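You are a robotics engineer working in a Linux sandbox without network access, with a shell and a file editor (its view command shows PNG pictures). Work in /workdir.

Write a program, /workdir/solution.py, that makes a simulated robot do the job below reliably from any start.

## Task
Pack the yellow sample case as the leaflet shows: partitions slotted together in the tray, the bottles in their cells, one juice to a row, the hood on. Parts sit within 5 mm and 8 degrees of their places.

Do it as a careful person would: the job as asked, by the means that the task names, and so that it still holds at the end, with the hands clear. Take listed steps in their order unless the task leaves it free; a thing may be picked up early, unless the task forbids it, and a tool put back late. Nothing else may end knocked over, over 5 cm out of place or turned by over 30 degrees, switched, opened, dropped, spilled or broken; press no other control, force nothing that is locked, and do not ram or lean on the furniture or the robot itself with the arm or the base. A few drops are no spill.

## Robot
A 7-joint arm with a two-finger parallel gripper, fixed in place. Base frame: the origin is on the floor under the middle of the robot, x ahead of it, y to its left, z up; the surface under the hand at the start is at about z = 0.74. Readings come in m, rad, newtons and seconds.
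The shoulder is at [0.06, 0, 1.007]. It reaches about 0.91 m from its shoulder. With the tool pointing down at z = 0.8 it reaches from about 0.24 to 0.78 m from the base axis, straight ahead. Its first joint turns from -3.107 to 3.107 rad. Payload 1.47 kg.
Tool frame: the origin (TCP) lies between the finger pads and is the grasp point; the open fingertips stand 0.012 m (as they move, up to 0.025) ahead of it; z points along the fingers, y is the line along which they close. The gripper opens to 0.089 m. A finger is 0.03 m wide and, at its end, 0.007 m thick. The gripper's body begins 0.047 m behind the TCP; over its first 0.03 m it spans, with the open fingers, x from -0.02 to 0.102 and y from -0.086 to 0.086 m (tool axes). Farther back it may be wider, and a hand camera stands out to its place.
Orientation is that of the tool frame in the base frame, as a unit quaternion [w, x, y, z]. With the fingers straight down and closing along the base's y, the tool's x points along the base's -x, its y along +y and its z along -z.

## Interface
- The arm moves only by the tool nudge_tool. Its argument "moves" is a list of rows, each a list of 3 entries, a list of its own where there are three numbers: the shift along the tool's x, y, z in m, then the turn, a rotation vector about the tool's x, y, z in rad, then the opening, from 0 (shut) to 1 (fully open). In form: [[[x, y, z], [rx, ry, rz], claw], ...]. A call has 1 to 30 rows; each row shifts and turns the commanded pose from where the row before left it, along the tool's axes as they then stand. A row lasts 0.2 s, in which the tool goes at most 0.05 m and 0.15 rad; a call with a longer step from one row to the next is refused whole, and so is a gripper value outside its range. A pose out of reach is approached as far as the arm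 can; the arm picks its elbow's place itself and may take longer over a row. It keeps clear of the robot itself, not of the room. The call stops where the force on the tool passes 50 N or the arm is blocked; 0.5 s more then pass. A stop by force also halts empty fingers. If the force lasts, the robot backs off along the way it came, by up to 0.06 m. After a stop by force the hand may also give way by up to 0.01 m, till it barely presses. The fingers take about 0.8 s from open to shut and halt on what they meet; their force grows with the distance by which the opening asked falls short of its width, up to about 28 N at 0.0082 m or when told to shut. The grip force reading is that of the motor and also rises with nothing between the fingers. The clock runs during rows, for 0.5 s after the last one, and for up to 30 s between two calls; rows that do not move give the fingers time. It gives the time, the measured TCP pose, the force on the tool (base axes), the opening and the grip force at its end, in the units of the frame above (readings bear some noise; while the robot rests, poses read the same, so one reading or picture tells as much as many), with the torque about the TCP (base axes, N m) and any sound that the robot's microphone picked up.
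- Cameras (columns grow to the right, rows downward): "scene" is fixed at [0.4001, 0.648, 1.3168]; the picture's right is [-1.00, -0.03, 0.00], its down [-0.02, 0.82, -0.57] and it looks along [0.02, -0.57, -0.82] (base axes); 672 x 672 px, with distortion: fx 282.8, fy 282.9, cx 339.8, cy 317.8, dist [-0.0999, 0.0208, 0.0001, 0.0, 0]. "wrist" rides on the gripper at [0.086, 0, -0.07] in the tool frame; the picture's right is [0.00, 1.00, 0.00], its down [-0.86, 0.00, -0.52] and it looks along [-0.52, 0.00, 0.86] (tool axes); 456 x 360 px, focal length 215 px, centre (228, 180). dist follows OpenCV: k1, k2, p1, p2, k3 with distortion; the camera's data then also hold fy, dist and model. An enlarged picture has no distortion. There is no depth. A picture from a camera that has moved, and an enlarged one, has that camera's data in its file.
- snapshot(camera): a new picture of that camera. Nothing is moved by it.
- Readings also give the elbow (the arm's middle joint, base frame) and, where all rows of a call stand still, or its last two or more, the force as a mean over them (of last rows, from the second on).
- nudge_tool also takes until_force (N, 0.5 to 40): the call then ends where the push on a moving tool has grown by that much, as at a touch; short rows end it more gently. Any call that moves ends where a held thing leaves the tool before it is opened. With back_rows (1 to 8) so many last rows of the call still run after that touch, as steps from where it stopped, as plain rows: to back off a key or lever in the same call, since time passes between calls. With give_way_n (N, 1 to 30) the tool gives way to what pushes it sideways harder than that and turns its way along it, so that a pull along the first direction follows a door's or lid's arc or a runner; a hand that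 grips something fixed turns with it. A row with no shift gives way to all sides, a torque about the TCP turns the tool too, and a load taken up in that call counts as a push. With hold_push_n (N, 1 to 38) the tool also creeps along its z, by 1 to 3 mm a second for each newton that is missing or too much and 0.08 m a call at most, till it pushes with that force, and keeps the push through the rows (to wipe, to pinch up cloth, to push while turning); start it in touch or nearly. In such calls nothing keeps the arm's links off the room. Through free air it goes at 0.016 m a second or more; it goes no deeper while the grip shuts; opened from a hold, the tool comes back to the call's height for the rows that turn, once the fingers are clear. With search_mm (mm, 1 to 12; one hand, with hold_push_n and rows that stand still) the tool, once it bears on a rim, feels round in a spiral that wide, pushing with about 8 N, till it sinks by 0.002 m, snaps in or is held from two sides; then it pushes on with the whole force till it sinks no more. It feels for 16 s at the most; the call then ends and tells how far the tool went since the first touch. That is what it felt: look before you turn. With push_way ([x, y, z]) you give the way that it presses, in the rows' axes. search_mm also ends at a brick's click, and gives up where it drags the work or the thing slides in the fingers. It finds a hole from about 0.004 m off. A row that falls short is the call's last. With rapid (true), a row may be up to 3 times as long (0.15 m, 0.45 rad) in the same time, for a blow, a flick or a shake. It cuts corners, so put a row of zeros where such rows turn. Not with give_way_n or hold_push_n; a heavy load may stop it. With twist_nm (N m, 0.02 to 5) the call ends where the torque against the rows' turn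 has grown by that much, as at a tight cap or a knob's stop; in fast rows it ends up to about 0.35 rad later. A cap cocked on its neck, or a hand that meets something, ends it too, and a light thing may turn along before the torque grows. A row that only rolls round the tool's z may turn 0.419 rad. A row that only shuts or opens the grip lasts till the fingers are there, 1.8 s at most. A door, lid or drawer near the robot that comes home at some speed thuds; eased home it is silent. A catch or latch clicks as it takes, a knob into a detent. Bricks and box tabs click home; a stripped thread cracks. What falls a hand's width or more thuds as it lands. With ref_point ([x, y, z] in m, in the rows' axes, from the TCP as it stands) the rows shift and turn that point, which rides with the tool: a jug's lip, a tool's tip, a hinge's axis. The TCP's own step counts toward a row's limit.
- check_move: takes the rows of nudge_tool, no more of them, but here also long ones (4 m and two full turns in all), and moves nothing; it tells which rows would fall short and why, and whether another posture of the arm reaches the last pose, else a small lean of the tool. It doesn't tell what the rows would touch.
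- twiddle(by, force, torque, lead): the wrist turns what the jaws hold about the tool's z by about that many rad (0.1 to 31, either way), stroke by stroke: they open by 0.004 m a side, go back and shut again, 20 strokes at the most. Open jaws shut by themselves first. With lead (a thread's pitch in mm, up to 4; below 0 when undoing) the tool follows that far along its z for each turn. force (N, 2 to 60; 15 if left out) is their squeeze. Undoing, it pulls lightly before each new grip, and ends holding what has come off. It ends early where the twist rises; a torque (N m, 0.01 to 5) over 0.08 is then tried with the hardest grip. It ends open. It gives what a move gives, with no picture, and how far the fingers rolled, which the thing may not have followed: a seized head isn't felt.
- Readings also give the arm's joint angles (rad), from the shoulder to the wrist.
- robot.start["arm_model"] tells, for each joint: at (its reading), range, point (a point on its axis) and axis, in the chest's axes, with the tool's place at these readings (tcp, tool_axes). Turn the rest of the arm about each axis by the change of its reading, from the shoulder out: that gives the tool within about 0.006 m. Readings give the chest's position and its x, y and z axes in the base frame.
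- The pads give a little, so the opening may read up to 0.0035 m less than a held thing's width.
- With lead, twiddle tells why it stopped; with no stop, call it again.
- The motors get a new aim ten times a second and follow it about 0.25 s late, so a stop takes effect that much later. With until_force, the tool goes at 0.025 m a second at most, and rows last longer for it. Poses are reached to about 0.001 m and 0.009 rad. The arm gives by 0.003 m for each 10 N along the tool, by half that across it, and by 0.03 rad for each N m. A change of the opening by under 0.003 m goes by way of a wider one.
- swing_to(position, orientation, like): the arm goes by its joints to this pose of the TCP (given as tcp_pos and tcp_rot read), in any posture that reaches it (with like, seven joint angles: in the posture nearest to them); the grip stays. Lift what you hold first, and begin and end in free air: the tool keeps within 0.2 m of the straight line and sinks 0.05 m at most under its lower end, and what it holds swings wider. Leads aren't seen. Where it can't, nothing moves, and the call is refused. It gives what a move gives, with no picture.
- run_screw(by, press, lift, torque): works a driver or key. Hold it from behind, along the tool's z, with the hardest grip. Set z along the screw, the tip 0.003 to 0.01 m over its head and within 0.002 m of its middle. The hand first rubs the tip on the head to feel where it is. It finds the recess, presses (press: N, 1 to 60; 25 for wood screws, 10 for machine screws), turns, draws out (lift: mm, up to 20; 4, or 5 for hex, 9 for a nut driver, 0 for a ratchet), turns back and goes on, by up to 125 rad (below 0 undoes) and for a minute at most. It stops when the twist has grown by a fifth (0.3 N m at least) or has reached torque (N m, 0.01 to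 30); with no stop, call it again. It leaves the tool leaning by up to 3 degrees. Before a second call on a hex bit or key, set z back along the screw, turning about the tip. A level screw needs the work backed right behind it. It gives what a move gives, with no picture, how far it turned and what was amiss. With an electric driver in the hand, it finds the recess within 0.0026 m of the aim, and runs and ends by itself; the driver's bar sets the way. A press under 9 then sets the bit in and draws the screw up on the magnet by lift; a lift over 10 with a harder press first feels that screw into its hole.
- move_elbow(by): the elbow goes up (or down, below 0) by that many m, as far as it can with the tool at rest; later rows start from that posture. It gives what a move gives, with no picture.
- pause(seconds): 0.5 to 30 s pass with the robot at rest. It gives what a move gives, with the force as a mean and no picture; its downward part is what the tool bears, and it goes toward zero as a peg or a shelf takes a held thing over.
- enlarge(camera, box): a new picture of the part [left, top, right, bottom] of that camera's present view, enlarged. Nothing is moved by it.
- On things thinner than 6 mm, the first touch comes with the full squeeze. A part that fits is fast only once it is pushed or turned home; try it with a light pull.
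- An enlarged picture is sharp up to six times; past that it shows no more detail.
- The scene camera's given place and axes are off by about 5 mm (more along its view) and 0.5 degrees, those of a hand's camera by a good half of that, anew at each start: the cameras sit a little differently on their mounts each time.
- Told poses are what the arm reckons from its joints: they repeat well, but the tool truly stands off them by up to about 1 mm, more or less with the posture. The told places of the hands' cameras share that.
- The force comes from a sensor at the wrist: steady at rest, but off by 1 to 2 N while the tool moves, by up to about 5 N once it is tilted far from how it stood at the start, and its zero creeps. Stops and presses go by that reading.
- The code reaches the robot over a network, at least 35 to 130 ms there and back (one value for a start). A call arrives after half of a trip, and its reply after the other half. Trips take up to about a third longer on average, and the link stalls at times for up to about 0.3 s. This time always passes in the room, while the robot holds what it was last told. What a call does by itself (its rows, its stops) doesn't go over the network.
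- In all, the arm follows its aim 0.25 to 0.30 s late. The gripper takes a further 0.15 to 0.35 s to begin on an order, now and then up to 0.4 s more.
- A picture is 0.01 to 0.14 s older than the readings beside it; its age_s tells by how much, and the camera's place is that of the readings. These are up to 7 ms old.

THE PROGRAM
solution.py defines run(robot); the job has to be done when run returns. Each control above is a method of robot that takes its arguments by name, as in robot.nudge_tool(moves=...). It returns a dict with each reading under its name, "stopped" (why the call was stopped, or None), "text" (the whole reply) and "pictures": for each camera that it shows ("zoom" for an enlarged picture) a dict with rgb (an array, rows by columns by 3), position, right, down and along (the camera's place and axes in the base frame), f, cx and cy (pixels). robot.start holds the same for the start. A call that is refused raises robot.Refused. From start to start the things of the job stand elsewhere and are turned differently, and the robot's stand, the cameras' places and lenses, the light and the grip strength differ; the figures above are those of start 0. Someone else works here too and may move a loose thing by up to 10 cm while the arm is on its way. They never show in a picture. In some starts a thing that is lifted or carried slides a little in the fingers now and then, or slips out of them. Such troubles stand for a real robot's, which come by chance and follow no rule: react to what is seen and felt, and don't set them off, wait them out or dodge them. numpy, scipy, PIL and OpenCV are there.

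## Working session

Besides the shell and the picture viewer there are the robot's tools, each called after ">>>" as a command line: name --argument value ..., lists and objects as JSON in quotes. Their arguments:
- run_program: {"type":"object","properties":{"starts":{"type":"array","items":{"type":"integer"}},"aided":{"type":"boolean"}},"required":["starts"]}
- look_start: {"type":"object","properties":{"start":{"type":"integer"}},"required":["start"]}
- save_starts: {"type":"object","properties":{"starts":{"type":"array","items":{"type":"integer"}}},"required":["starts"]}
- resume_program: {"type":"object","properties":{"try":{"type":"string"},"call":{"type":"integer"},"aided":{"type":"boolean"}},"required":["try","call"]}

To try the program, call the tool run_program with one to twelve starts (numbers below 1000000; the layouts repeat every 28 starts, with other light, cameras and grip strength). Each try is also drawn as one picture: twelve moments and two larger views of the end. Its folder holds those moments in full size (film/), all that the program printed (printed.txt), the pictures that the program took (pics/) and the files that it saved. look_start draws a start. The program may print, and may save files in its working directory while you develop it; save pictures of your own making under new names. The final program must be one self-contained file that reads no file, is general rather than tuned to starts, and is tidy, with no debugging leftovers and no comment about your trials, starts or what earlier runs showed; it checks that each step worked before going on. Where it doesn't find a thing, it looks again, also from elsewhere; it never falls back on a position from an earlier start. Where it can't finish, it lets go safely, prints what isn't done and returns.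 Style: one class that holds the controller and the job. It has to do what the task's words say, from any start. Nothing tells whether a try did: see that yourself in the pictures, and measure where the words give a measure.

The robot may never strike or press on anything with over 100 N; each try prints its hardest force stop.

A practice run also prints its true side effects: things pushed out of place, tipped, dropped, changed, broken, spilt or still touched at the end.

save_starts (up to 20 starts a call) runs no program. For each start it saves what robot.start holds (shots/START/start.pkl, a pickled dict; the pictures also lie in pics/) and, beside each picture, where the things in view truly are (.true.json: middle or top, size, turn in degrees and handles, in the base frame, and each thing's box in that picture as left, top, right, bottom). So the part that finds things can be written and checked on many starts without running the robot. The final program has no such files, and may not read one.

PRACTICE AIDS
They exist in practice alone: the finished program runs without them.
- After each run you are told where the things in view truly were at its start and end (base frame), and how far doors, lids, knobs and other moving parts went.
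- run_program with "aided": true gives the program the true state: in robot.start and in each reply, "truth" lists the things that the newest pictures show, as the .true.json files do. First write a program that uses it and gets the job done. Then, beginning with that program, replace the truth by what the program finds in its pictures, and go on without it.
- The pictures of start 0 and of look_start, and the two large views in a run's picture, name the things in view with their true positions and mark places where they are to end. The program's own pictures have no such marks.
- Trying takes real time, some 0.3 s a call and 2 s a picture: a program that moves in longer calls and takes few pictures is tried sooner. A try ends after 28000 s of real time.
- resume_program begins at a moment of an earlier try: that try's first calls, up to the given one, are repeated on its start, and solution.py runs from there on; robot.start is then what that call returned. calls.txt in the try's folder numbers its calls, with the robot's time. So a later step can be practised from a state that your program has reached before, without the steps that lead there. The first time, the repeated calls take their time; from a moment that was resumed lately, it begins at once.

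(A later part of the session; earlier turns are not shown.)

```bash
cd /workdir && cat src/d_eyes.py
```

```text
    # ---------------------------------------------------------------- seeing

    def snap(self, points=None):
        """A picture from the hand's camera, enlarged round the points if some are given."""
        if points is None:
            return self.view_of(self.robot.snapshot(camera='wrist')['pictures']['wrist'])
        lens = self.robot.start['pictures']['wrist']
        size = np.array(lens['rgb'].shape[1::-1], float)
        at = pixels(Rec(f=lens['f'], centre=[lens['cx'], lens['cy']]), apply(inv(self.tool @ self.mount), points))
        low, high = at.min(0).clip(0, size), at.max(0).clip(0, size)
        half = size / 2 * np.clip(((high - low + 36) / size).max(), 1 / 5, 1)
        middle = ((low + high) / 2).clip(half, size - half)
        window = np.r_[middle - half, middle + half].round().tolist()
        return self.view_of(self.robot.enlarge(camera='wrist', box=window)['pictures']['zoom'])

    def view_of(self, picture):
        """A picture with the tool's pose and what is needed to measure in it."""
        view = Rec(rgb=picture['rgb'].astype(np.float32), f=picture['f'], tool=self.tool.copy(),
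                   centre=np.array([picture['cx'], picture['cy']]) - 0.5, hand=hand_shape(self.width))
        view.camera = view.tool @ self.mount
        view.in_sight = ~shadow(view, view.hand, view.tool)
        if self.held:
            view.in_sight &= ~shadow(view, self.held.shape, self.held.T, margin=20)
        self.develop(view)
        return view

    def develop(self, view):
        balanced = cv2.GaussianBlur(view.rgb * self.gain, (0, 0), 0.7)
        view.classes = colour_classes(balanced)
        view.classes['any'] = sum(view.classes.values()).clip(0, 1)
        view.unclaimed = {tint: image.copy() for tint, image in view.classes.items()}
        red, green, blue = cv2.split(balanced)
        view.tones = cv2.merge([(red + green + blue) / 3, red - green, 0.7 * (green - blue)])

    def balance(self, views):
        """Take the colour cast from the grey table, the darker part of all that has little colour."""
        rgb = np.vstack([view.rgb[view.in_sight] for view in views])
        rough = rgb / np.median(rgb / (rgb.mean(1, keepdims=True) + 1), axis=0)
        grey = rgb[rough.min(1) > 0.7 * rough.max(1)]
        grey = np.median(grey[grey.sum(1) <= np.percentile(grey.sum(1), 40)], axis=0)
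        self.gain = (grey.mean() / grey).astype(np.float32)
        self.table_tone = grey.mean()
        for view in views:
            self.develop(view)

    def edge_points(self, part, view):
        """Points on the part's edges that the camera can see, in the part's frame; with the edge's direction
        and a weight by which long edges don't drown the short ones."""
        to_camera = inv(view.camera) @ part.T
        eye = inv(to_camera)[:3, 3]
        edges = outline(part.shape, eye)
        along = edges[:, 1] - edges[:, 0]
        seen_length = norm(np.diff(pixels(view, apply(to_camera, edges)), axis=1)[:, 0], axis=1)
        counts = np.where(seen_length > 2, np.clip(seen_length / 6, 1, 150), 0).astype(int)
        which = np.repeat(np.arange(len(edges)), counts)
        share = np.concatenate([(np.arange(n) + 1) / (n + 1) for n in counts])
        points = edges[which, 0] + along[which] * share[:, None]
        at = pixels(view, apply(to_camera, points))
        keep = ((at > 4) & (at < np.array(view.rgb.shape[1::-1]) - 5)).all(1)
        for aside in (-4 * MM, 4 * MM):  # an edge that is only just in sight may as well be hidden
            keep[keep] = ~ray_hits(part.shape.solids, eye + aside * to_camera[0, :3], points[keep], shrink=0.4 * MM)
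        for model, T in [(view.hand, view.tool)] + [(p.shape, p.T) for p in self.known() if p is not part]:
            into = inv(T) @ part.T
            keep[keep] = ~ray_hits(model.solids, apply(into, eye), apply(into, points[keep]))
        which = which[keep]
        return points[keep], unit(along[which]), np.minimum(2, (np.bincount(which)[which] / 5) ** -0.7)

    def edge_profiles(self, part, view, frame, spread, reach):
        """For each edge point: how much 101 places across it look like that edge, the step between them,
        how far the point moves across with each freedom of the part and of the camera, and its weight."""
        points, along, weight = self.edge_points(part, view)
        if not len(points):
            return np.zeros((0, 101)), np.zeros(0), np.zeros((0, 12)), np.zeros(0)
        to_camera, to_frame = inv(view.camera) @ part.T, inv(frame) @ view.camera
        X = apply(to_camera, points)
        across = np.cross(X, along @ to_camera[:3, :3].T)
        across /= norm(across[:, :2], axis=1, keepdims=True)
        normal = across @ to_frame[:3, :3].T
        moves = np.hstack([normal, np.cross(apply(to_frame, X), normal), -across, -np.cross(X, across)]) * spread

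        pixel = X[:, 2] / view.f
        step = np.maximum(np.maximum(reach * norm(moves, axis=1), 2 * MM) / 50, 0.4 * pixel)
        offsets = np.arange(-55, 56) * (step / pixel)[:, None]
        at = pixels(view, X)[:, None] + offsets[..., None] * across[:, None, :2]
        within = sample(np.ones(view.rgb.shape[:2], np.float32), at) > 0.99
        contrast = 5 * norm(gaussian_filter1d(sample(view.tones, at), 2, axis=1, order=1), axis=2)
        contrast = contrast[:, 5:-5] * (within[:, :-10] & within[:, 10:])

        # The part's own colour has to lie on the side where the model has its body.
        colour = sample(view.classes[part.tint], at)
        for side, own in ((-1, colour[:, :-10]), (1, colour[:, 10:])):
            beside = X + side * np.maximum(5 * step, 0.4 * MM)[:, None] * across * [1, 1, 0]
            body = ray_hits(part.shape.solids, inv(to_camera)[:3, 3], apply(inv(to_camera), 5 * beside))
            doubt = np.where(body[:, None], 0.75 * (1 - own), 0.4 * own)
            contrast *= (1 - doubt) / (1 + body[:, None] * doubt ** 3 * contrast / 12)
        return contrast, step, moves, weight

    def fit(self, part, views, free, frame=None, mount_free=freedom()):
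        """Move the part's model onto its edges in the views, within its freedom about `frame` (its own by
        default), and the camera's mount within its own. Gives the share of the edges that were found."""
        frame = part.T.copy() if frame is None else frame
        T0, mount0 = part.T.copy(), self.mount.copy()
        spread = np.r_[free, mount_free]
        x, support = np.zeros(12), 0.0
        for reach, near in ((3.2, None), (1.0, None), (0, 0.7 * MM), (0, 0.45 * MM), (0, 0.35 * MM)):
            contrast, step, moves, weight = (np.concatenate(a) for a in zip(
                *(self.edge_profiles(part, view, frame, spread, reach) for view in views)))
            if len(step) < 12:
                return 0.0
            if near is None:
                x = self.search_edges(contrast, moves / step[:, None], weight, x, (spread > 0) * reach / 3)
            else:
                x, support = self.snap_to_edges(contrast, step, moves, weight, x, np.maximum(near, 4 * step))
            d = x * spread
            part.T = frame @ pose(d[:3], d[3:6]) @ inv(frame) @ T0
            self.mount = mount0 @ pose(d[6:9], d[9:])
            for view in views:
                view.camera = view.tool @ self.mount
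        return support

    def fit_in_hand(self, part, views):
        """Measure how the held part sits in the fingers, in which it may have slid down."""
        fits, before = [], part.T
        for free in (part.free, freedom(3, 1.5, 3, 5, 6, 1)):
            for slid in (0, 0.007, 0.014, 0.021):
                part.T = raised(before, -slid)
                fits.append((self.fit(part, views, free, self.tool @ pose((0, 0, self.PAD))) - 2 * slid, part.T))
            support, part.T = best_of(fits)
            if support > 0.6:
                break
        return support

    def search_edges(self, contrast, moves, weight, x, spread):
        rows = self.random.permutation(len(moves))[:600]
        merit = np.pad(contrast[rows] / (contrast[rows] + 15), ((0, 0), (1, 1))) * weight[rows, None]

        def score(guesses):
            at = np.clip(51.5 + (guesses - x) @ moves[rows].T, 0, 102).astype(int)
            return merit[np.arange(len(rows)), at].sum(1) - 0.3 * (guesses ** 2).sum(1)

        guesses = x + 1.2 * spread * self.random.normal(size=(4000, 12)) * self.random.uniform(0.2, 1.2, (4000, 1))
        return climb(score, np.vstack([x, guesses]), spread, self.random, 1500)[0]

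    @staticmethod
    def snap_to_edges(contrast, step, moves, weight, x, near):
        """Robust least squares on the nearest clear edge of each profile."""
        peaks = (contrast[:, 1:-1] > contrast[:, :-2]) & (contrast[:, 1:-1] >= contrast[:, 2:])
        merit = peaks * contrast[:, 1:-1] * np.exp(-0.5 * (np.arange(-49, 50) * (step / near)[:, None]) ** 2)
        rows, best = np.arange(len(step)), merit.argmax(1) + 1
        before, peak, after = (contrast[rows, best + k] for k in (-1, 0, 1))
        found = (best - 50 + 0.5 * (before - after) / np.minimum(before - 2 * peak + after, -1e-6)) * step
        trust = peak ** 2 / (peak ** 2 + 12 ** 2) * (merit.max(1) > 0.5)
        d = np.zeros(12)
        for _ in range(8):
            pull = weight * trust / (0.25 * near ** 2 + 2 * (found - moves @ d) ** 2)
            d = np.linalg.solve(moves.T * pull @ moves + np.eye(12), moves.T @ (pull * found) - x)
        fits = (trust > 0.15) & (abs(found - moves @ d) < np.maximum(near, 0.7 * MM))
        return x + d, np.average(fits, weights=weight)

    @staticmethod
    def claim(parts, views):
        """Mark the pixels that these parts account for, so that the search for others passes them by."""
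        for part, view in product([part for part in parts if part.T is not None], views):
            covered = shadow(view, part.shape, part.T)
            for tint, image in view.unclaimed.items():
                image[covered] *= 0.1 if part.tint in (tint, 'any') else 0.6

    def colour_score(self, points, tint, views, strict=True):
        """A function that rates poses (place and turn, one to a row) by how well the points then show that colour."""
        points = points[self.random.permutation(len(points))[:130]]
        images = []
        for view in views:
            bright = view.tones[..., 0] > 1.6 * self.table_tone
            merit = view.unclaimed[tint] - strict * (1 - view.classes['any']) * np.where(bright, 0.6, 1.5)
            images.append(np.float32(np.dstack([merit * view.in_sight, view.in_sight])))

        def score(guesses):
            turns = Rotation.from_rotvec(guesses[:, 3:]).as_matrix()
            world = np.float32(points @ turns.transpose(0, 2, 1) + guesses[:, None, :3])
            total = sum(sample(image, pixels(view, cv2.transform(world, inv(view.camera)[:3])))
                        for view, image in zip(views, images))
            sunk = np.maximum(TABLE - world[..., 2].min(1), 0)
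            return (total[..., 0] / np.maximum(total[..., 1], 2)).mean(1) - strict * 20 * sunk

        return score

    def table_grid(self, step, nearest, farthest):
        """Points between the table's front edge and the leaflet, and between two distances from the robot."""
        grid = apply(self.table, np.array(list(product(np.arange(0, 0.8, step), np.arange(-0.9, 0.9, step), [0]))))
        if self.leaflet.T is not None:
            x, y, _ = apply(inv(self.leaflet.T), grid).T
            grid = grid[(x < 0) | (abs(y) > 0.21)]
        radius, turn = norm(grid[:, :2] - SHOULDER[:2], axis=1), bearing(grid.T)
        return grid[(radius > nearest) & (radius < farthest) & (turn > self.ARC[0] - 0.4) & (turn < self.ARC[1] + 0.4)]

    def seek(self, points, tint, views, last=None):
        """The place and heading on the table at which the points best fall on that colour in all views.
        In doubt, a thing is taken to be where it was last measured."""
        grid = np.pad(self.table_grid(0.012, 0.21, 0.95), ((0, 0), (0, 3)))
        core = self.random.permutation(points)[:20] * [0.4, 0.4, 1]
        seeds = grid[np.argsort(-self.colour_score(core, tint, views)(grid))[:250]]
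        guesses = np.repeat(seeds, 12, axis=0) + self.random.normal(size=(3000, 6)) * freedom(6, 6, rz=230)
        score = self.colour_score(points, tint, views)
        best, merit = climb(score, guesses, freedom(20, 20, rz=35), self.random, 400)
        if last is not None:
            guesses = np.r_[last[:2, 3], TABLE, 0, 0, heading(last)][None]
            near, near_merit = climb(score, guesses, freedom(6, 6, rz=6), self.random, 100)
            if near_merit > merit - 0.3:
                return last if score(guesses) > near_merit - 0.17 else pose(near[:3], near[3:]), max(merit, 0.15)
        return pose(best[:3], best[3:]), merit

    def seek_in_space(self, part, views, place, tried=()):
        """A pose near a place, turned any way but as the tried ones, in which the part best falls on its colour;
        with its merit."""
        places = place + self.random.normal(size=(6000, 3)) * 0.025
        turns = Rotation.from_quat(self.random.normal(size=(6000, 4))).as_rotvec()
        skin = part.shape.skin - part.shape.middle
        marks = self.colour_score(part.marks - part.shape.middle, part.colour, views)
        if part.tint == 'brown':  # a plain sheet is told by the colour ending round it
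            rim = np.array([(x, 0, z) for x, z in product(np.linspace(-1, 1, 13), repeat=2) if 1 in (abs(x), abs(z))])
            sign, bounds = -1, self.colour_score(rim * (skin.max(0) + 0.008), part.tint, views, strict=False)
        else:
            sign, bounds = 1, self.colour_score(skin, part.tint, views)

        def score(guesses):
            axes = Rotation.from_rotvec(guesses[:, 3:]).apply(UP)
            return marks(guesses) + sign * bounds(guesses) - sum(abs(axes @ T[:3, 2]) > 0.94 for T in tried)

        best = climb(score, np.hstack([places, turns]), freedom(25, 25, 25, 35, 35, 35), self.random, 1200, 5)[0]
        return pose(best[:3], best[3:]) @ pose(-part.shape.middle), marks(best[None])[0]

    def densest(self, tint, views):
        """The place over the table round which all views show the most of a colour."""
        grid = np.vstack([self.table_grid(0.008, 0.21, 0.9) + height * UP for height in np.arange(0.002, 0.13, 0.012)])
        merit = self.colour_score(np.zeros((1, 3)), tint, views)
        merit = np.concatenate([merit(np.pad(some, ((0, 0), (0, 3)))) for some in np.array_split(grid, 20)])
        best = grid[np.argsort(-merit)[:60]]
        near = norm(best[:, None] - best, axis=2) < 0.05
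        return best[near[near.sum(1).argmax()]].mean(0)

    def ground_at(self, points):
        """In how many pictures of the overview each point lies before something pale, and before the dark table."""
        seen = sum(sample(view.ground, pixels(view, apply(inv(view.camera), points))) for view in self.overview)
        return seen[..., 0], seen[..., 1]

    def on_table(self, points):
        """Whether the table top, and nothing pale, lies beneath all of these points."""
        pale, dark = self.ground_at((points * [1, 1, 0] + TABLE * UP)[None])
        return (pale <= 0.3 * dark + 0.3).all() and apply(inv(self.table), points)[:, 0].min() > 0

    def seek_contrast(self, pale_points, dark_points, guesses, spread):
        """The pose on the table, near one of the guesses (x, y, heading), at which the points look pale and dark."""
        points = np.vstack([pale_points, dark_points])
        signs = np.r_[np.ones(len(pale_points)), -np.ones(len(dark_points))]

        def score(guesses):
            turns = Rotation.from_rotvec(guesses[:, 2:] * UP).as_matrix()
            pale, dark = self.ground_at(points @ turns.transpose(0, 2, 1) + (guesses * [1, 1, 0] + TABLE * UP)[:, None])
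            return (signs * (pale - dark) / np.maximum(pale + dark, 1)).mean(1)

        (x, y, turn), _ = climb(score, np.array(guesses), np.array(spread), self.random, 300, 5)
        return pose((x, y, TABLE), (0, 0, turn))

    def find_table(self):
        """Find the table's front edge, where the pale floor ends and the dark top begins."""
        top = np.array(list(product((0.003, 0.012), np.linspace(-0.6, 0.6, 40), [0])))
        guesses = [(far * np.cos(turn), far * np.sin(turn), turn)
                   for far, turn in product(np.arange(0.15, 0.55, 0.01), np.arange(-1, 1.8, 0.03))]
        self.table = self.seek_contrast(-top, top, guesses, (0.01, 0.01, 0.03))

    def find_leaflet(self):
        """Find the leaflet by its pale border against the table."""

        def border(inset):
            foot = [(0.45 * inset if inset > 0 else inset, y, 0.89 * max(inset, 0)) for y in np.linspace(-0.2, 0.2, 20)]
            return foot + [(0.134 * t, y * (0.21 - inset), 0.265 * t) for t in np.linspace(0.03, 0.6, 8) for y in (1, -1)]

        self.leaflet.T = None
        guesses = [(x, y, bearing((x, y)) + turn) for x, y, _ in self.table_grid(0.03, 0.5, 0.85)
                   for turn in np.arange(-0.6, 0.61, 0.12)]
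        self.leaflet.T = self.seek_contrast(border(0.004) + border(0.025), border(-0.004) + border(-0.025), guesses,
                                            (0.03, 0.03, 0.12))

    # ---------------------------------------------------------------- finding the things

    def sweep(self):
        """Pictures straight down from an arc over the table, never twice from the same places."""
        ends = sorted(self.ARC, key=lambda end: abs(end - bearing(self.tool[:3, 3])))
        views = []
        for turn in np.linspace(*ends, 6) + self.random.uniform(-0.1, 0.1):
            self.travel(from_polar(0.5, turn, 1.15, inward=-0.47))
            self.rest()
            views.append(self.snap())
        return views

    def survey(self):
        """Take an overview of the table and find everything on it."""
        self.straighten_arm()
        if not self.held:
            self.set_opening(0.089)
        self.overview = self.sweep()
        self.balance(self.overview)
        for view in self.overview:
            bare = view.in_sight & (view.classes['any'] < 0.3)
            bright = view.tones[..., 0] > 1.6 * self.table_tone
            view.ground = np.float32(np.dstack([bare & bright, bare & ~bright]))
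        self.find_table()
        self.find_leaflet()
        self.find_things(self.overview)

    def find_things(self, views):
        """The big things come first, so that the small ones are not taken for bits of them."""
        if self.held is not self.hood:
            self.find_loose(self.hood, views)
        self.find_standing(self.tray, TRAY.skin, views)
        cards = [apply(card.slot, card.shape.skin) for card in self.racked()]
        self.find_standing(self.holder, np.vstack([HOLDER.skin] + cards), views)
        self.fill_rack()
        self.claim([p for p in self.known() if p.packed or p.racked], views)
        for part in reversed(self.cards + self.bottles):  # the next bottle to go in is the least plain one
            if not (part.packed or part.racked or part is self.held):
                self.find_loose(part, views)

    def find_standing(self, part, points, views):
        """Find the tray or the holder, and keep track of which end is which."""
        T, merit = self.seek(points, part.colour, views, part.T if part.measured else None)
        if part.T is not None and T[:2, 0] @ part.T[:2, 0] < 0:
            T = T @ pose(turn=(0, 0, np.pi))
        part.T = T if merit > 0.08 else None
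        self.claim([part], views)

    def find_loose(self, part, views):
        """Find a part at rest on the table, or else leaning or lying on other things."""
        finds = []
        for rest in part.rests:
            T, merit = self.seek(apply(rest, part.marks), part.colour, views)
            finds.append((merit - 0.1 * (rest is TOPPLED), T @ rest))
        if all(merit < (0.75 if part is self.hood else 0.35) for merit, _ in finds):
            T, merit = self.seek_in_space(part, views, self.densest(part.colour, views))
            finds.append((merit - 0.08, T))
        merit, T = best_of(finds)
        part.T = T if merit > 0 else None
        self.claim([part], views)

    def racked(self):
        return [card for card in self.cards if card.racked]

    def fill_rack(self):
        for card in self.racked():
            card.T = None if self.holder.T is None else self.holder.T @ card.slot

    def look_at(self, parts, T, margin=0.0):
        """An enlarged picture of the parts from a tool pose."""
        self.go(T)
        self.rest()
        points = np.vstack([apply(p.T, p.shape.skin) for p in parts])
        return self.snap(np.vstack([points + margin * way for way in np.vstack([np.eye(3), -np.eye(3)])]))

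    def look_round(self, part, stations, margin=0.0):
        """Pictures of a part from stations, each a turn of the hand and a height over the table."""
        middle = apply(part.T, part.shape.middle) * [1, 1, 0] + (TABLE + self.pile()) * UP
        return [self.look_at([part], hand(middle + height * UP, bearing(middle) + turn) @ pose((-0.02, 0, 0)), margin)
                for turn, height in stations]

    def fit_on_table(self, part, views, doubt):
        """Refine where a thing stands, given in mm how far off it may be. Tells whether it is there."""
        before = part.T
        if self.fit(part, views, freedom(doubt, doubt, rz=0.5 * doubt * (part.shape is not BOTTLE))) > 0.55:
            part.measured = True
            return True
        part.T = before
        return False

    def confirm(self, part, views, doubt):
        if not self.fit_on_table(part, views, doubt):
            part.measured = False
            raise RuntimeError(f'the {part.name} is not where it was')

    def calibrate(self):
        """Find how the camera sits on the hand from pictures of the tray from all round."""
        if self.tray.T is None:
            raise RuntimeError('the tray was not found')
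        views = self.look_round(self.tray, ((-1.4, 0.20), (0, 0.28), (0, 0.17), (1.4, 0.20)))
        for doubt in (6, 2):
            self.fit(self.tray, views, freedom(doubt, doubt, rz=doubt / 2), mount_free=freedom(3, 3, 4, 0.3, 0.3, 0.3))
        if min(self.fit(self.tray, [view], freedom(0.4, 0.4)) for view in views) < 0.6:
            self.mount = self.MOUNT.copy()
            raise RuntimeError('the pictures of the tray disagree')
        for view in self.overview:
            view.camera = view.tool @ self.mount

    @staticmethod
    def stands(part):
        return tilt(part.T) < 3 * DEG and abs(part.T[2, 3] - TABLE) < 2 * MM

    def locate(self, part):
        """Look closely at a loose part, from where the hand will take it."""
        if part.T is None or self.tray.T is None:
            raise RuntimeError(f'the {part.name} or the tray was not found')
        in_doubt = part.tint == 'brown' or (part is self.hood and self.mishaps)  # the hood looks alike on its side
        if part.racked or (self.stands(part) and not in_doubt):
            grip = self.best_grip(part)
            yaw = min(self.turns_of(part, part.T), key=lambda T: abs(roll(hand(T[:3, 3], heading(T)))))
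            over = raised(grip.tool, 0.075) if grip else hand(part.T[:3, 3] + 0.18 * UP, heading(yaw))
            if part.racked:
                return self.locate_in_rack(part, over)
            if self.fit_on_table(part, [self.look_at([part], over)], 7):
                return
        self.locate_stray(part)

    def locate_in_rack(self, card, over):
        things = [self.holder] + self.racked()
        views = [self.look_at(things, over @ pose((0, side, 0))) for side in (-0.028, 0.028)]
        self.confirm(self.holder, views, 6)
        if self.holder.home is None:
            self.holder.home = self.holder.T
        as_found, turned = self.turns_of(self.holder, self.holder.T)
        if_turned = self.fit_rack(turned, card, views)
        supports = self.fit_rack(as_found, card, views)
        if sum(if_turned) > sum(supports) + 0.2:
            self.holder.T = turned
            raise RuntimeError('the holder stands the other way round')
        if supports[-1] < 0.55:
            card.racked = False
            raise RuntimeError(f'the {card.name} is not in its slot')

    def fit_rack(self, T, last, views):
        """Measure the partitions in their slots, with the holder at a pose. Gives their supports."""
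        self.holder.T = T
        self.fill_rack()
        return [self.fit(card, views, freedom(6, 0.8, 0.3, 2.5, 0.2, 0.7))
                for card in sorted(self.racked(), key=lambda card: card is last)]

    def locate_stray(self, part):
        """Find a part that may lie or lean in any way, and the things round it."""
        views = self.look_round(part, ((-1.6, 0.22), (0, 0.22), (1.6, 0.22)), margin=0.05)
        guess, part.T = part.T, None
        for other in self.known():
            if not other.racked and not other.packed and self.stands(other):
                self.fit_on_table(other, views, 4)
        self.fill_rack()
        self.claim(self.known(), views)
        likely, tried = [guess, self.tray.T @ part.seat], []
        if part.tint == 'brown' and self.holder.T is not None:
            likely.append(self.holder.T @ part.slot)
        fits = [self.fit_from(part, views, T) for T in likely if norm(apply(T - guess, part.shape.middle)) < 0.08]
        while len(tried) < 2 or (len(tried) < 6 and best_of(fits)[0] < 0.78):
            tried.append(self.seek_in_space(part, views, apply(guess, part.shape.middle), tried[1:])[0])
            fits.append(self.fit_from(part, views, tried[-1]))
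        support, part.T = best_of(fits + [self.fit_from(part, views, best_of(fits)[1])])
        if support < max(0.65 - 0.04 * self.mishaps, 0.5):
            part.T = guess
            raise RuntimeError(f'the {part.name} is not where it seemed to be')

    def fit_from(self, part, views, T):
        """The support and the pose of the best free fit from near a pose, with any side of the part up."""
        middle, fits = part.shape.middle, []
        for flip in part.flips:
            part.T = T @ flip
            for doubt in (4, 1.5):
                free = freedom(doubt, doubt, doubt, doubt, doubt, doubt * (part.shape is not BOTTLE))
                support = self.fit(part, views, free, part.T @ pose(middle))
            if self.holder.T is not None and gap_to(HOLDER.solids, apply(inv(self.holder.T) @ part.T, middle[None])) < 0:
                support = 0  # the holder's top looks like a short partition
            fits.append((support + 0.02 * part.T[2, 2], part.T))
        return best_of(fits)
```

```bash
cd /workdir && sed -n 1,270p src/e_job.py
```

```text
    # ---------------------------------------------------------------- planning

    def room_for(self, solids, T, but=()):
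        """The room between solids at a pose and the known things, but for the given ones."""
        near = [p for p in self.known() + [self.leaflet] if p not in but and norm(p.T[:2, 3] - T[:2, 3]) < 0.45]
        return gap_to(solids, np.vstack([apply(inv(T) @ p.T, p.shape.skin) for p in near])) if near else 1.0

    def can_reach(self, T, lift=0.025):
        return (slant(T) < 76 * DEG and norm(wrist_of(T)[:2]) > 0.14 + 0.1 * slant(T)
                and stretch(raised(T, lift)) < self.SPAN - 0.003 and abs(roll(T)) < 2.5)

    def hand_room(self, T, opening, but=()):
        """The room that the hand has at a pose; none if it would meet the table."""
        fingers = hand_shape(opening)
        over_table = apply(inv(self.table) @ T, np.vstack([fingers.skin, WRIST.skin]))
        if ((over_table[:, 0] > -3 * MM) & (over_table[:, 2] < 0)).any():
            return -1.0
        return self.room_for(fingers.solids + WRIST.solids, T, but)

    @staticmethod
    def turns_of(part, T):
        """The poses in which a part looks the same as at T."""
        T = levelled(T)
        if part.shape is not BOTTLE:
            return [T @ turn for turn in HALF_TURNS]
        way = inv(T)[:3, :3] @ (UP if tilt(T) > 0.1 else (T[:3, 3] - SHOULDER))
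        return [T @ pose(turn=(0, 0, np.arctan2(way[1], way[0]) + k * np.pi / 8)) for k in range(16)]

    def grip_room(self, part, grip):
        """The room between the open hand and other things; none if it would meet the part itself."""
        skin = apply(inv(grip.tool) @ part.T, part.shape.skin)
        if gap_to(hand_shape(grip.opening).solids + WRIST.solids, skin) < -MM:
            return -1.0
        return self.hand_room(grip.tool, grip.opening, [part])

    def grips(self, part, holds, rest=None, tips=()):
        """The grips that the hand can take on a part, to bring it to rest so; roomy and easy ones first."""
        found = []
        for turned, tip in product(self.turns_of(part, part.T), [Rec(angle=0, axis=0, play=0), *tips]):
            T = min((turned @ turned_about((0, 0, tip.axis), (way * tip.angle, 0, 0)) for way in (1, -1)), key=tilt)
            askew = tip.angle * DEG
            for way, (play, tight) in product(holds, ((0.024, 0), (0.009, 0.3))):
                tool, at_rest = T @ way.T, 0 if rest is None else slant(rest @ way.T)
                if at_rest < 70 * DEG and self.can_reach(tool):
                    opening = min(way.width + play + tip.play, 0.088)
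                    awkward = 0.1 * abs(roll(tool)) + 3 * slant(tool) * max(0.42 - norm(wrist_of(tool)[:2]), 0)
                    cost = np.hypot(slant(tool), at_rest) + awkward + way.cost + tight + 1.2 * askew
                    found.append(Rec(tool=tool, hold=way, opening=opening, askew=askew, cost=cost, room=None))
        whim = 0.2 * max(self.mishaps - 1, 0)  # what keeps going wrong is tried in another way
        found.sort(key=lambda grip: grip.cost + whim * self.random.random())
        for least, most in ((0.007, 2), (0.002, 0.007), (-0.002, 0.002)):
            for grip in found:
                if grip.room is None:
                    grip.room = self.grip_room(part, grip)
                if least < grip.room <= most and self.joints_allow(grip.tool):
                    yield grip

    def seat_for(self, part, hold):
        """The part's pose in the tray, turned so that the hand can put it there with that hold; or None."""
        entry = part.gates[-1 if part is self.hood else 0] + 0.005
        seats = [S for S in self.turns_of(part, self.tray.T @ part.seat) if self.can_reach(S @ hold.T, entry)]
        for S in sorted(seats, key=lambda S: abs(roll(S @ hold.T))):
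            if self.hand_room(S @ hold.T, hold.width + 0.01, [part]) > 0:
                return inv(self.tray.T) @ S

    def righting_grips(self, part, holds):
        """The grips with which a part can be held upright."""
        return self.grips(part, holds, np.eye(4), part.tips if tilt(part.T) > 35 * DEG else ())

    def best_grip(self, part):
        """The best grip with which a part can go straight into the tray; or None."""
        if part.shape is BOTTLE and tilt(part.T) > 35 * DEG:  # it would swing about its cap
            return None
        grips = self.righting_grips(part, part.holds)
        return next((grip for grip in grips if self.seat_for(part, grip.hold) is not None), None)

    def free_spots(self, turns, shunned=()):
        """Poses on bare table, turned by these angles from their bearing; roomy and near ones first."""
        spots = self.table_grid(0.035, 0.33, 0.67)
        spots = spots[apply(inv(self.table), spots)[:, 0] > 0.06]
        taken = [apply(p.T, p.shape.skin) for p in self.known() + [self.leaflet] if p is not self.held]
        room = cKDTree(np.vstack(taken + list(shunned))[:, :2]).query(spots[:, :2])[0]
        merit = np.minimum(room, 0.14) - 0.12 * norm(spots - self.tool[:3, 3], axis=1)
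        spots = [s for s in spots[np.argsort(-merit)[:80]] if self.on_table(s + np.array(circle(0, 0.065, 12)))]
        return [pose(spot, (0, 0, bearing(spot) + turn * DEG)) for spot in spots[:20] for turn in turns]

    def edge_spots(self, place):
        """Poses at which a flat partition juts out over the table's edge; at an easy distance and near a place first."""
        spots = [self.table @ pose((0.011, y, 0), (0, 0, np.pi)) for y in np.arange(-0.7, 0.7, 0.025)]
        beneath = np.array(list(product((-0.01, -0.06), (-0.1, 0, 0.1), [0])))
        return sorted((T for T in spots if self.on_table(apply(T, beneath))),
                      key=lambda T: abs(norm((T[:3, 3] - SHOULDER)[:2]) - 0.57) + 0.15 * norm(T[:3, 3] - place))

    def edge_holds(self, part):
        """The holds by the edges of a partition; they need the table under all of it."""
        return part.edge_holds if self.on_table(apply(part.T, part.shape.skin)) else []

    def resting_places(self, part):
        """Where a stray part could be put, the better kind first: the holds to take it by, how it would rest,
        the spots, and the holds by which it is to be taken from there."""
        if part.shape is BOTTLE:
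            yield part.makeshifts, np.eye(4), self.free_spots(range(0, 360, 30)), part.holds
            for turn in HALF_TURNS:
                yield part.makeshifts, LYING @ turn, self.free_spots((180, 135, -135, 90, -90)), part.makeshifts
        elif part is self.hood:
            for rest, turn in product(part.rests, HALF_TURNS):
                yield part.makeshifts, rest @ turn, self.free_spots(range(0, 360, 30)), part.holds
        else:
            for turn in HALF_TURNS:
                yield self.edge_holds(part), FLAT @ turn, self.edge_spots(part.T[:3, 3]), part.holds

    def places_for(self, part, hold, rest, spots):
        """The poses on the spots at which the part can be set down with that hold."""
        for spot in spots:
            T = spot @ rest
            if (self.can_reach(T @ hold.T) and self.room_for(part.shape.solids, T, [part]) > 0.02
                    and self.hand_room(T @ hold.T, min(hold.width + 0.024, 0.088), [part]) > 0.006
                    and self.joints_allow(T @ hold.T)):
                yield T

    def plan_move(self, part):
        """A grip on a stray part and a pose to bring it to, from which it can be set upright; or None."""
        for holds, rest, spots, later in self.resting_places(part):
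            tried = []
            for grip in self.grips(part, holds, rest):
                if any(grip.hold is way for way in tried):
                    continue
                tried.append(grip.hold)
                for T in self.places_for(part, grip.hold, rest, spots):
                    with supposed(part, T):
                        second = next(self.righting_grips(part, later), None)
                    if second and second.room > 0.002:
                        return Rec(grip=grip, T=T)

    def drags(self, part):
        """The ways to drag a part that lies on the table: where to press, how far to pull, where the part
        then lies and how much better that is; the best first."""
        skin = apply(part.T, part.shape.skin)
        if skin[:, 2].max() > TABLE + np.ptp(part.shape.skin[:, 1]) + 0.006 and self.mishaps < 2:
            return  # it would take along what it lies on
        tools = [T @ way for T in self.turns_of(part, part.T) for way in part.presses]
        tools = [T for T in tools if slant(T) < 35 * DEG and self.can_reach(T) and self.on_table(T[None, :3, 3])]

        def room(shift):
            return self.room_for(part.shape.solids, pose(shift) @ part.T, [part])

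        def merit(shift):
            inside = apply(inv(self.table), skin + shift)[:, 0].min()
            reach = norm((skin.mean(0) + shift - SHOULDER)[:2])
            return min(room(shift), 0.06) + min(inside, 0.02) - 0.3 * abs(reach - 0.5)

        shifts = circle(0, 0.03, 16) + circle(0, 0.06, 24) + circle(0, 0.09, 24)
        if part is self.hood:  # dragged across, it would roll over
            shifts = [way * unit(part.T[:3, 0] * [1, 1, 0]) for way in (-0.12, -0.08, 0.08, 0.12)]
        creep = 1.25 if part.tint == 'brown' else 1  # a partition lags behind the fingertips
        least, before = min(room(0 * UP), 0.004) - 0.002, merit(0 * UP)
        for shift in sorted(np.array(shifts), key=merit, reverse=True):
            way = np.linspace(0 * UP, shift, 7)
            if (room(shift) > 0.004 and min(map(room, way)) > least
                    and self.on_table(skin.mean(0) + shift + np.array(circle(0, 0.03, 8)))):
                for tool in sorted(tools, key=lambda T: slant(T) // 0.2):
                    stations = [pose(creep * step) @ tool for step in way[::-2]]
                    if all(self.can_reach(T) and self.hand_room(T, PRESSING, [part]) > 0 for T in stations):
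                        yield Rec(grip=None, tool=tool, pull=creep * shift, T=pose(shift) @ part.T,
                                  gain=merit(shift) - before)
                        break

    def plan_drag(self, part):
        """A drag after which a part can be taken, or else one that gives it more room; or None."""
        drags = list(islice(self.drags(part), 6))
        for drag in drags:
            with supposed(part, drag.T):
                if self.best_grip(part) or self.plan_move(part):
                    return drag
        return next((drag for drag in drags if drag.gain > 0.005), None)

    def plan_easing(self, part):
        """What makes a stray part easier to take: a grip, with or without a pose to bring it to, or a drag; or None."""
        move = self.plan_move(part)
        grip = move.grip if move else next(self.grips(part, part.makeshifts + self.edge_holds(part)), None)
        drag = None if grip and grip.room > 0.002 else self.plan_drag(part)
        return drag or move or (Rec(grip=grip, T=None) if grip and grip.hold.width < 0.01 else None)

    # ---------------------------------------------------------------- taking a part

    def take(self, part, grip):
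        """Grip a part that has just been located."""
        self.set_opening(grip.opening)
        self.go(grip.tool @ pose((0, 0, -0.045)))
        if grip.hold.width > 0.05:  # the fingertips feel for the table and clear it again
            self.line(grip.tool @ pose((0, 0, -0.008)), self.GENTLE)
            if not self.feel(grip.tool @ pose((0, 0, 0.006)), self.CREEP, 3):
                self.line(self.tool @ pose((0, 0, -self.SKIM)))
        elif not self.feel(grip.tool, self.GENTLE, 6):
            raise RuntimeError(f'the fingers met something beside the {part.name}')
        missed_by = (inv(grip.tool) @ self.tool)[:3, 3] * [1, 0, 1]
        self.grasp(part, inv(grip.hold.T @ pose(missed_by)), grip.hold.width, grip.askew)

    def lift(self):
        self.held.racked = False
        self.line(raised(self.tool, 0.025), self.GENTLE)
        self.rise()

    def set_down(self, T):
        """Carry the held part to a pose on the table, lower it till it touches, and let go."""
        tool = T @ inv(self.grip)
        self.go(raised(tool, 0.035))
        self.feel(raised(tool, -0.003), 0.004, 3)
        self.release(0.024)
        self.rise()

    def put_aside(self, shunned=()):
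        """Set the held part on a free spot; a partition is set on edge at a slant, from where it sinks flat."""
        part = self.held
        way = Rec(T=inv(self.grip), width=self.grip_width)
        rests = [rest @ turn for rest, turn in product(part.rests, HALF_TURNS)]
        if part.tint == 'brown':
            rest = pose(turn=(30 * DEG * (self.grip_width < 0.05), 0, 0)) @ hand((0, 0, 0), 0) @ self.grip
            skin = apply(rest, part.shape.skin)
            rests = [pose(-np.r_[skin[:, :2].mean(0), skin[:, 2].min() - 2 * MM]) @ rest]
        spots = self.free_spots((0, 45, -45, 90, -90, 135, -135, 180), shunned)
        T = next((T for rest in rests for T in self.places_for(part, way, rest, spots)), None)
        if T is None:
            raise RuntimeError(f'there is no room to put the {part.name} down')
        self.set_down(T)

    def drag(self, part, plan):
        """Press lightly on a lying part and draw it over the table."""
        tool = plan.tool
        self.set_opening(PRESSING)
        self.go(tool @ pose((0, 0, -0.045)))
        self.feel(tool @ pose((0, 0, -0.006)), self.GENTLE, 3)
        if self.feel(tool @ pose((0, 0, 0.005)), self.CREEP, 2):
            raise RuntimeError(f'the fingers missed the {part.name}')
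        self.follow(between(self.tool, pose(plan.pull) @ self.tool, 0.002), slack=4, hold_push_n=4)
        part.T = plan.T
        self.line(self.tool @ pose((0, 0, -0.01)), self.CREEP)

    def standing_bottles(self):
        return [b for b in self.bottles if b.T is not None and not b.packed and self.stands(b)]

    def move_bottle_from(self, points):
        """Make room by putting aside the loose bottle that stands nearest to the points."""
        loose = self.standing_bottles()
        gaps = [norm((points - b.T[:3, 3])[:, :2], axis=1).min() for b in loose]
        if min(gaps, default=1) > 0.11:
            raise RuntimeError('there is no room to work in')
        bottle = loose[np.argmin(gaps)]
        self.locate(bottle)
        grip = self.best_grip(bottle)
        if grip is None:
            raise RuntimeError('a bottle that is in the way cannot be taken')
        self.take(bottle, grip)
        self.lift()
        self.put_aside([points])

    def make_room(self, part):
        """Move a bottle from where the hand or a stray part would have to go, or else the holder from beside it."""
        with ExitStack() as as_if:
            for bottle in self.standing_bottles():
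                as_if.enter_context(supposed(bottle, None if bottle is not part else part.T))
            grip = self.best_grip(part)
            plan = Rec(grip=grip, T=None) if grip else self.plan_easing(part)
        skin = apply(part.T, part.shape.skin)
        if plan:
            hand_skin = apply(plan.grip.tool if plan.grip else plan.tool, hand_shape(PRESSING).skin)
            there = [] if plan.T is None else [apply(plan.T, part.shape.skin)]
            return self.move_bottle_from(np.vstack([skin, hand_skin] + there))
        if not self.racked() or gap_to(HOLDER.solids, apply(inv(self.holder.T), skin)) > 0.03:
```

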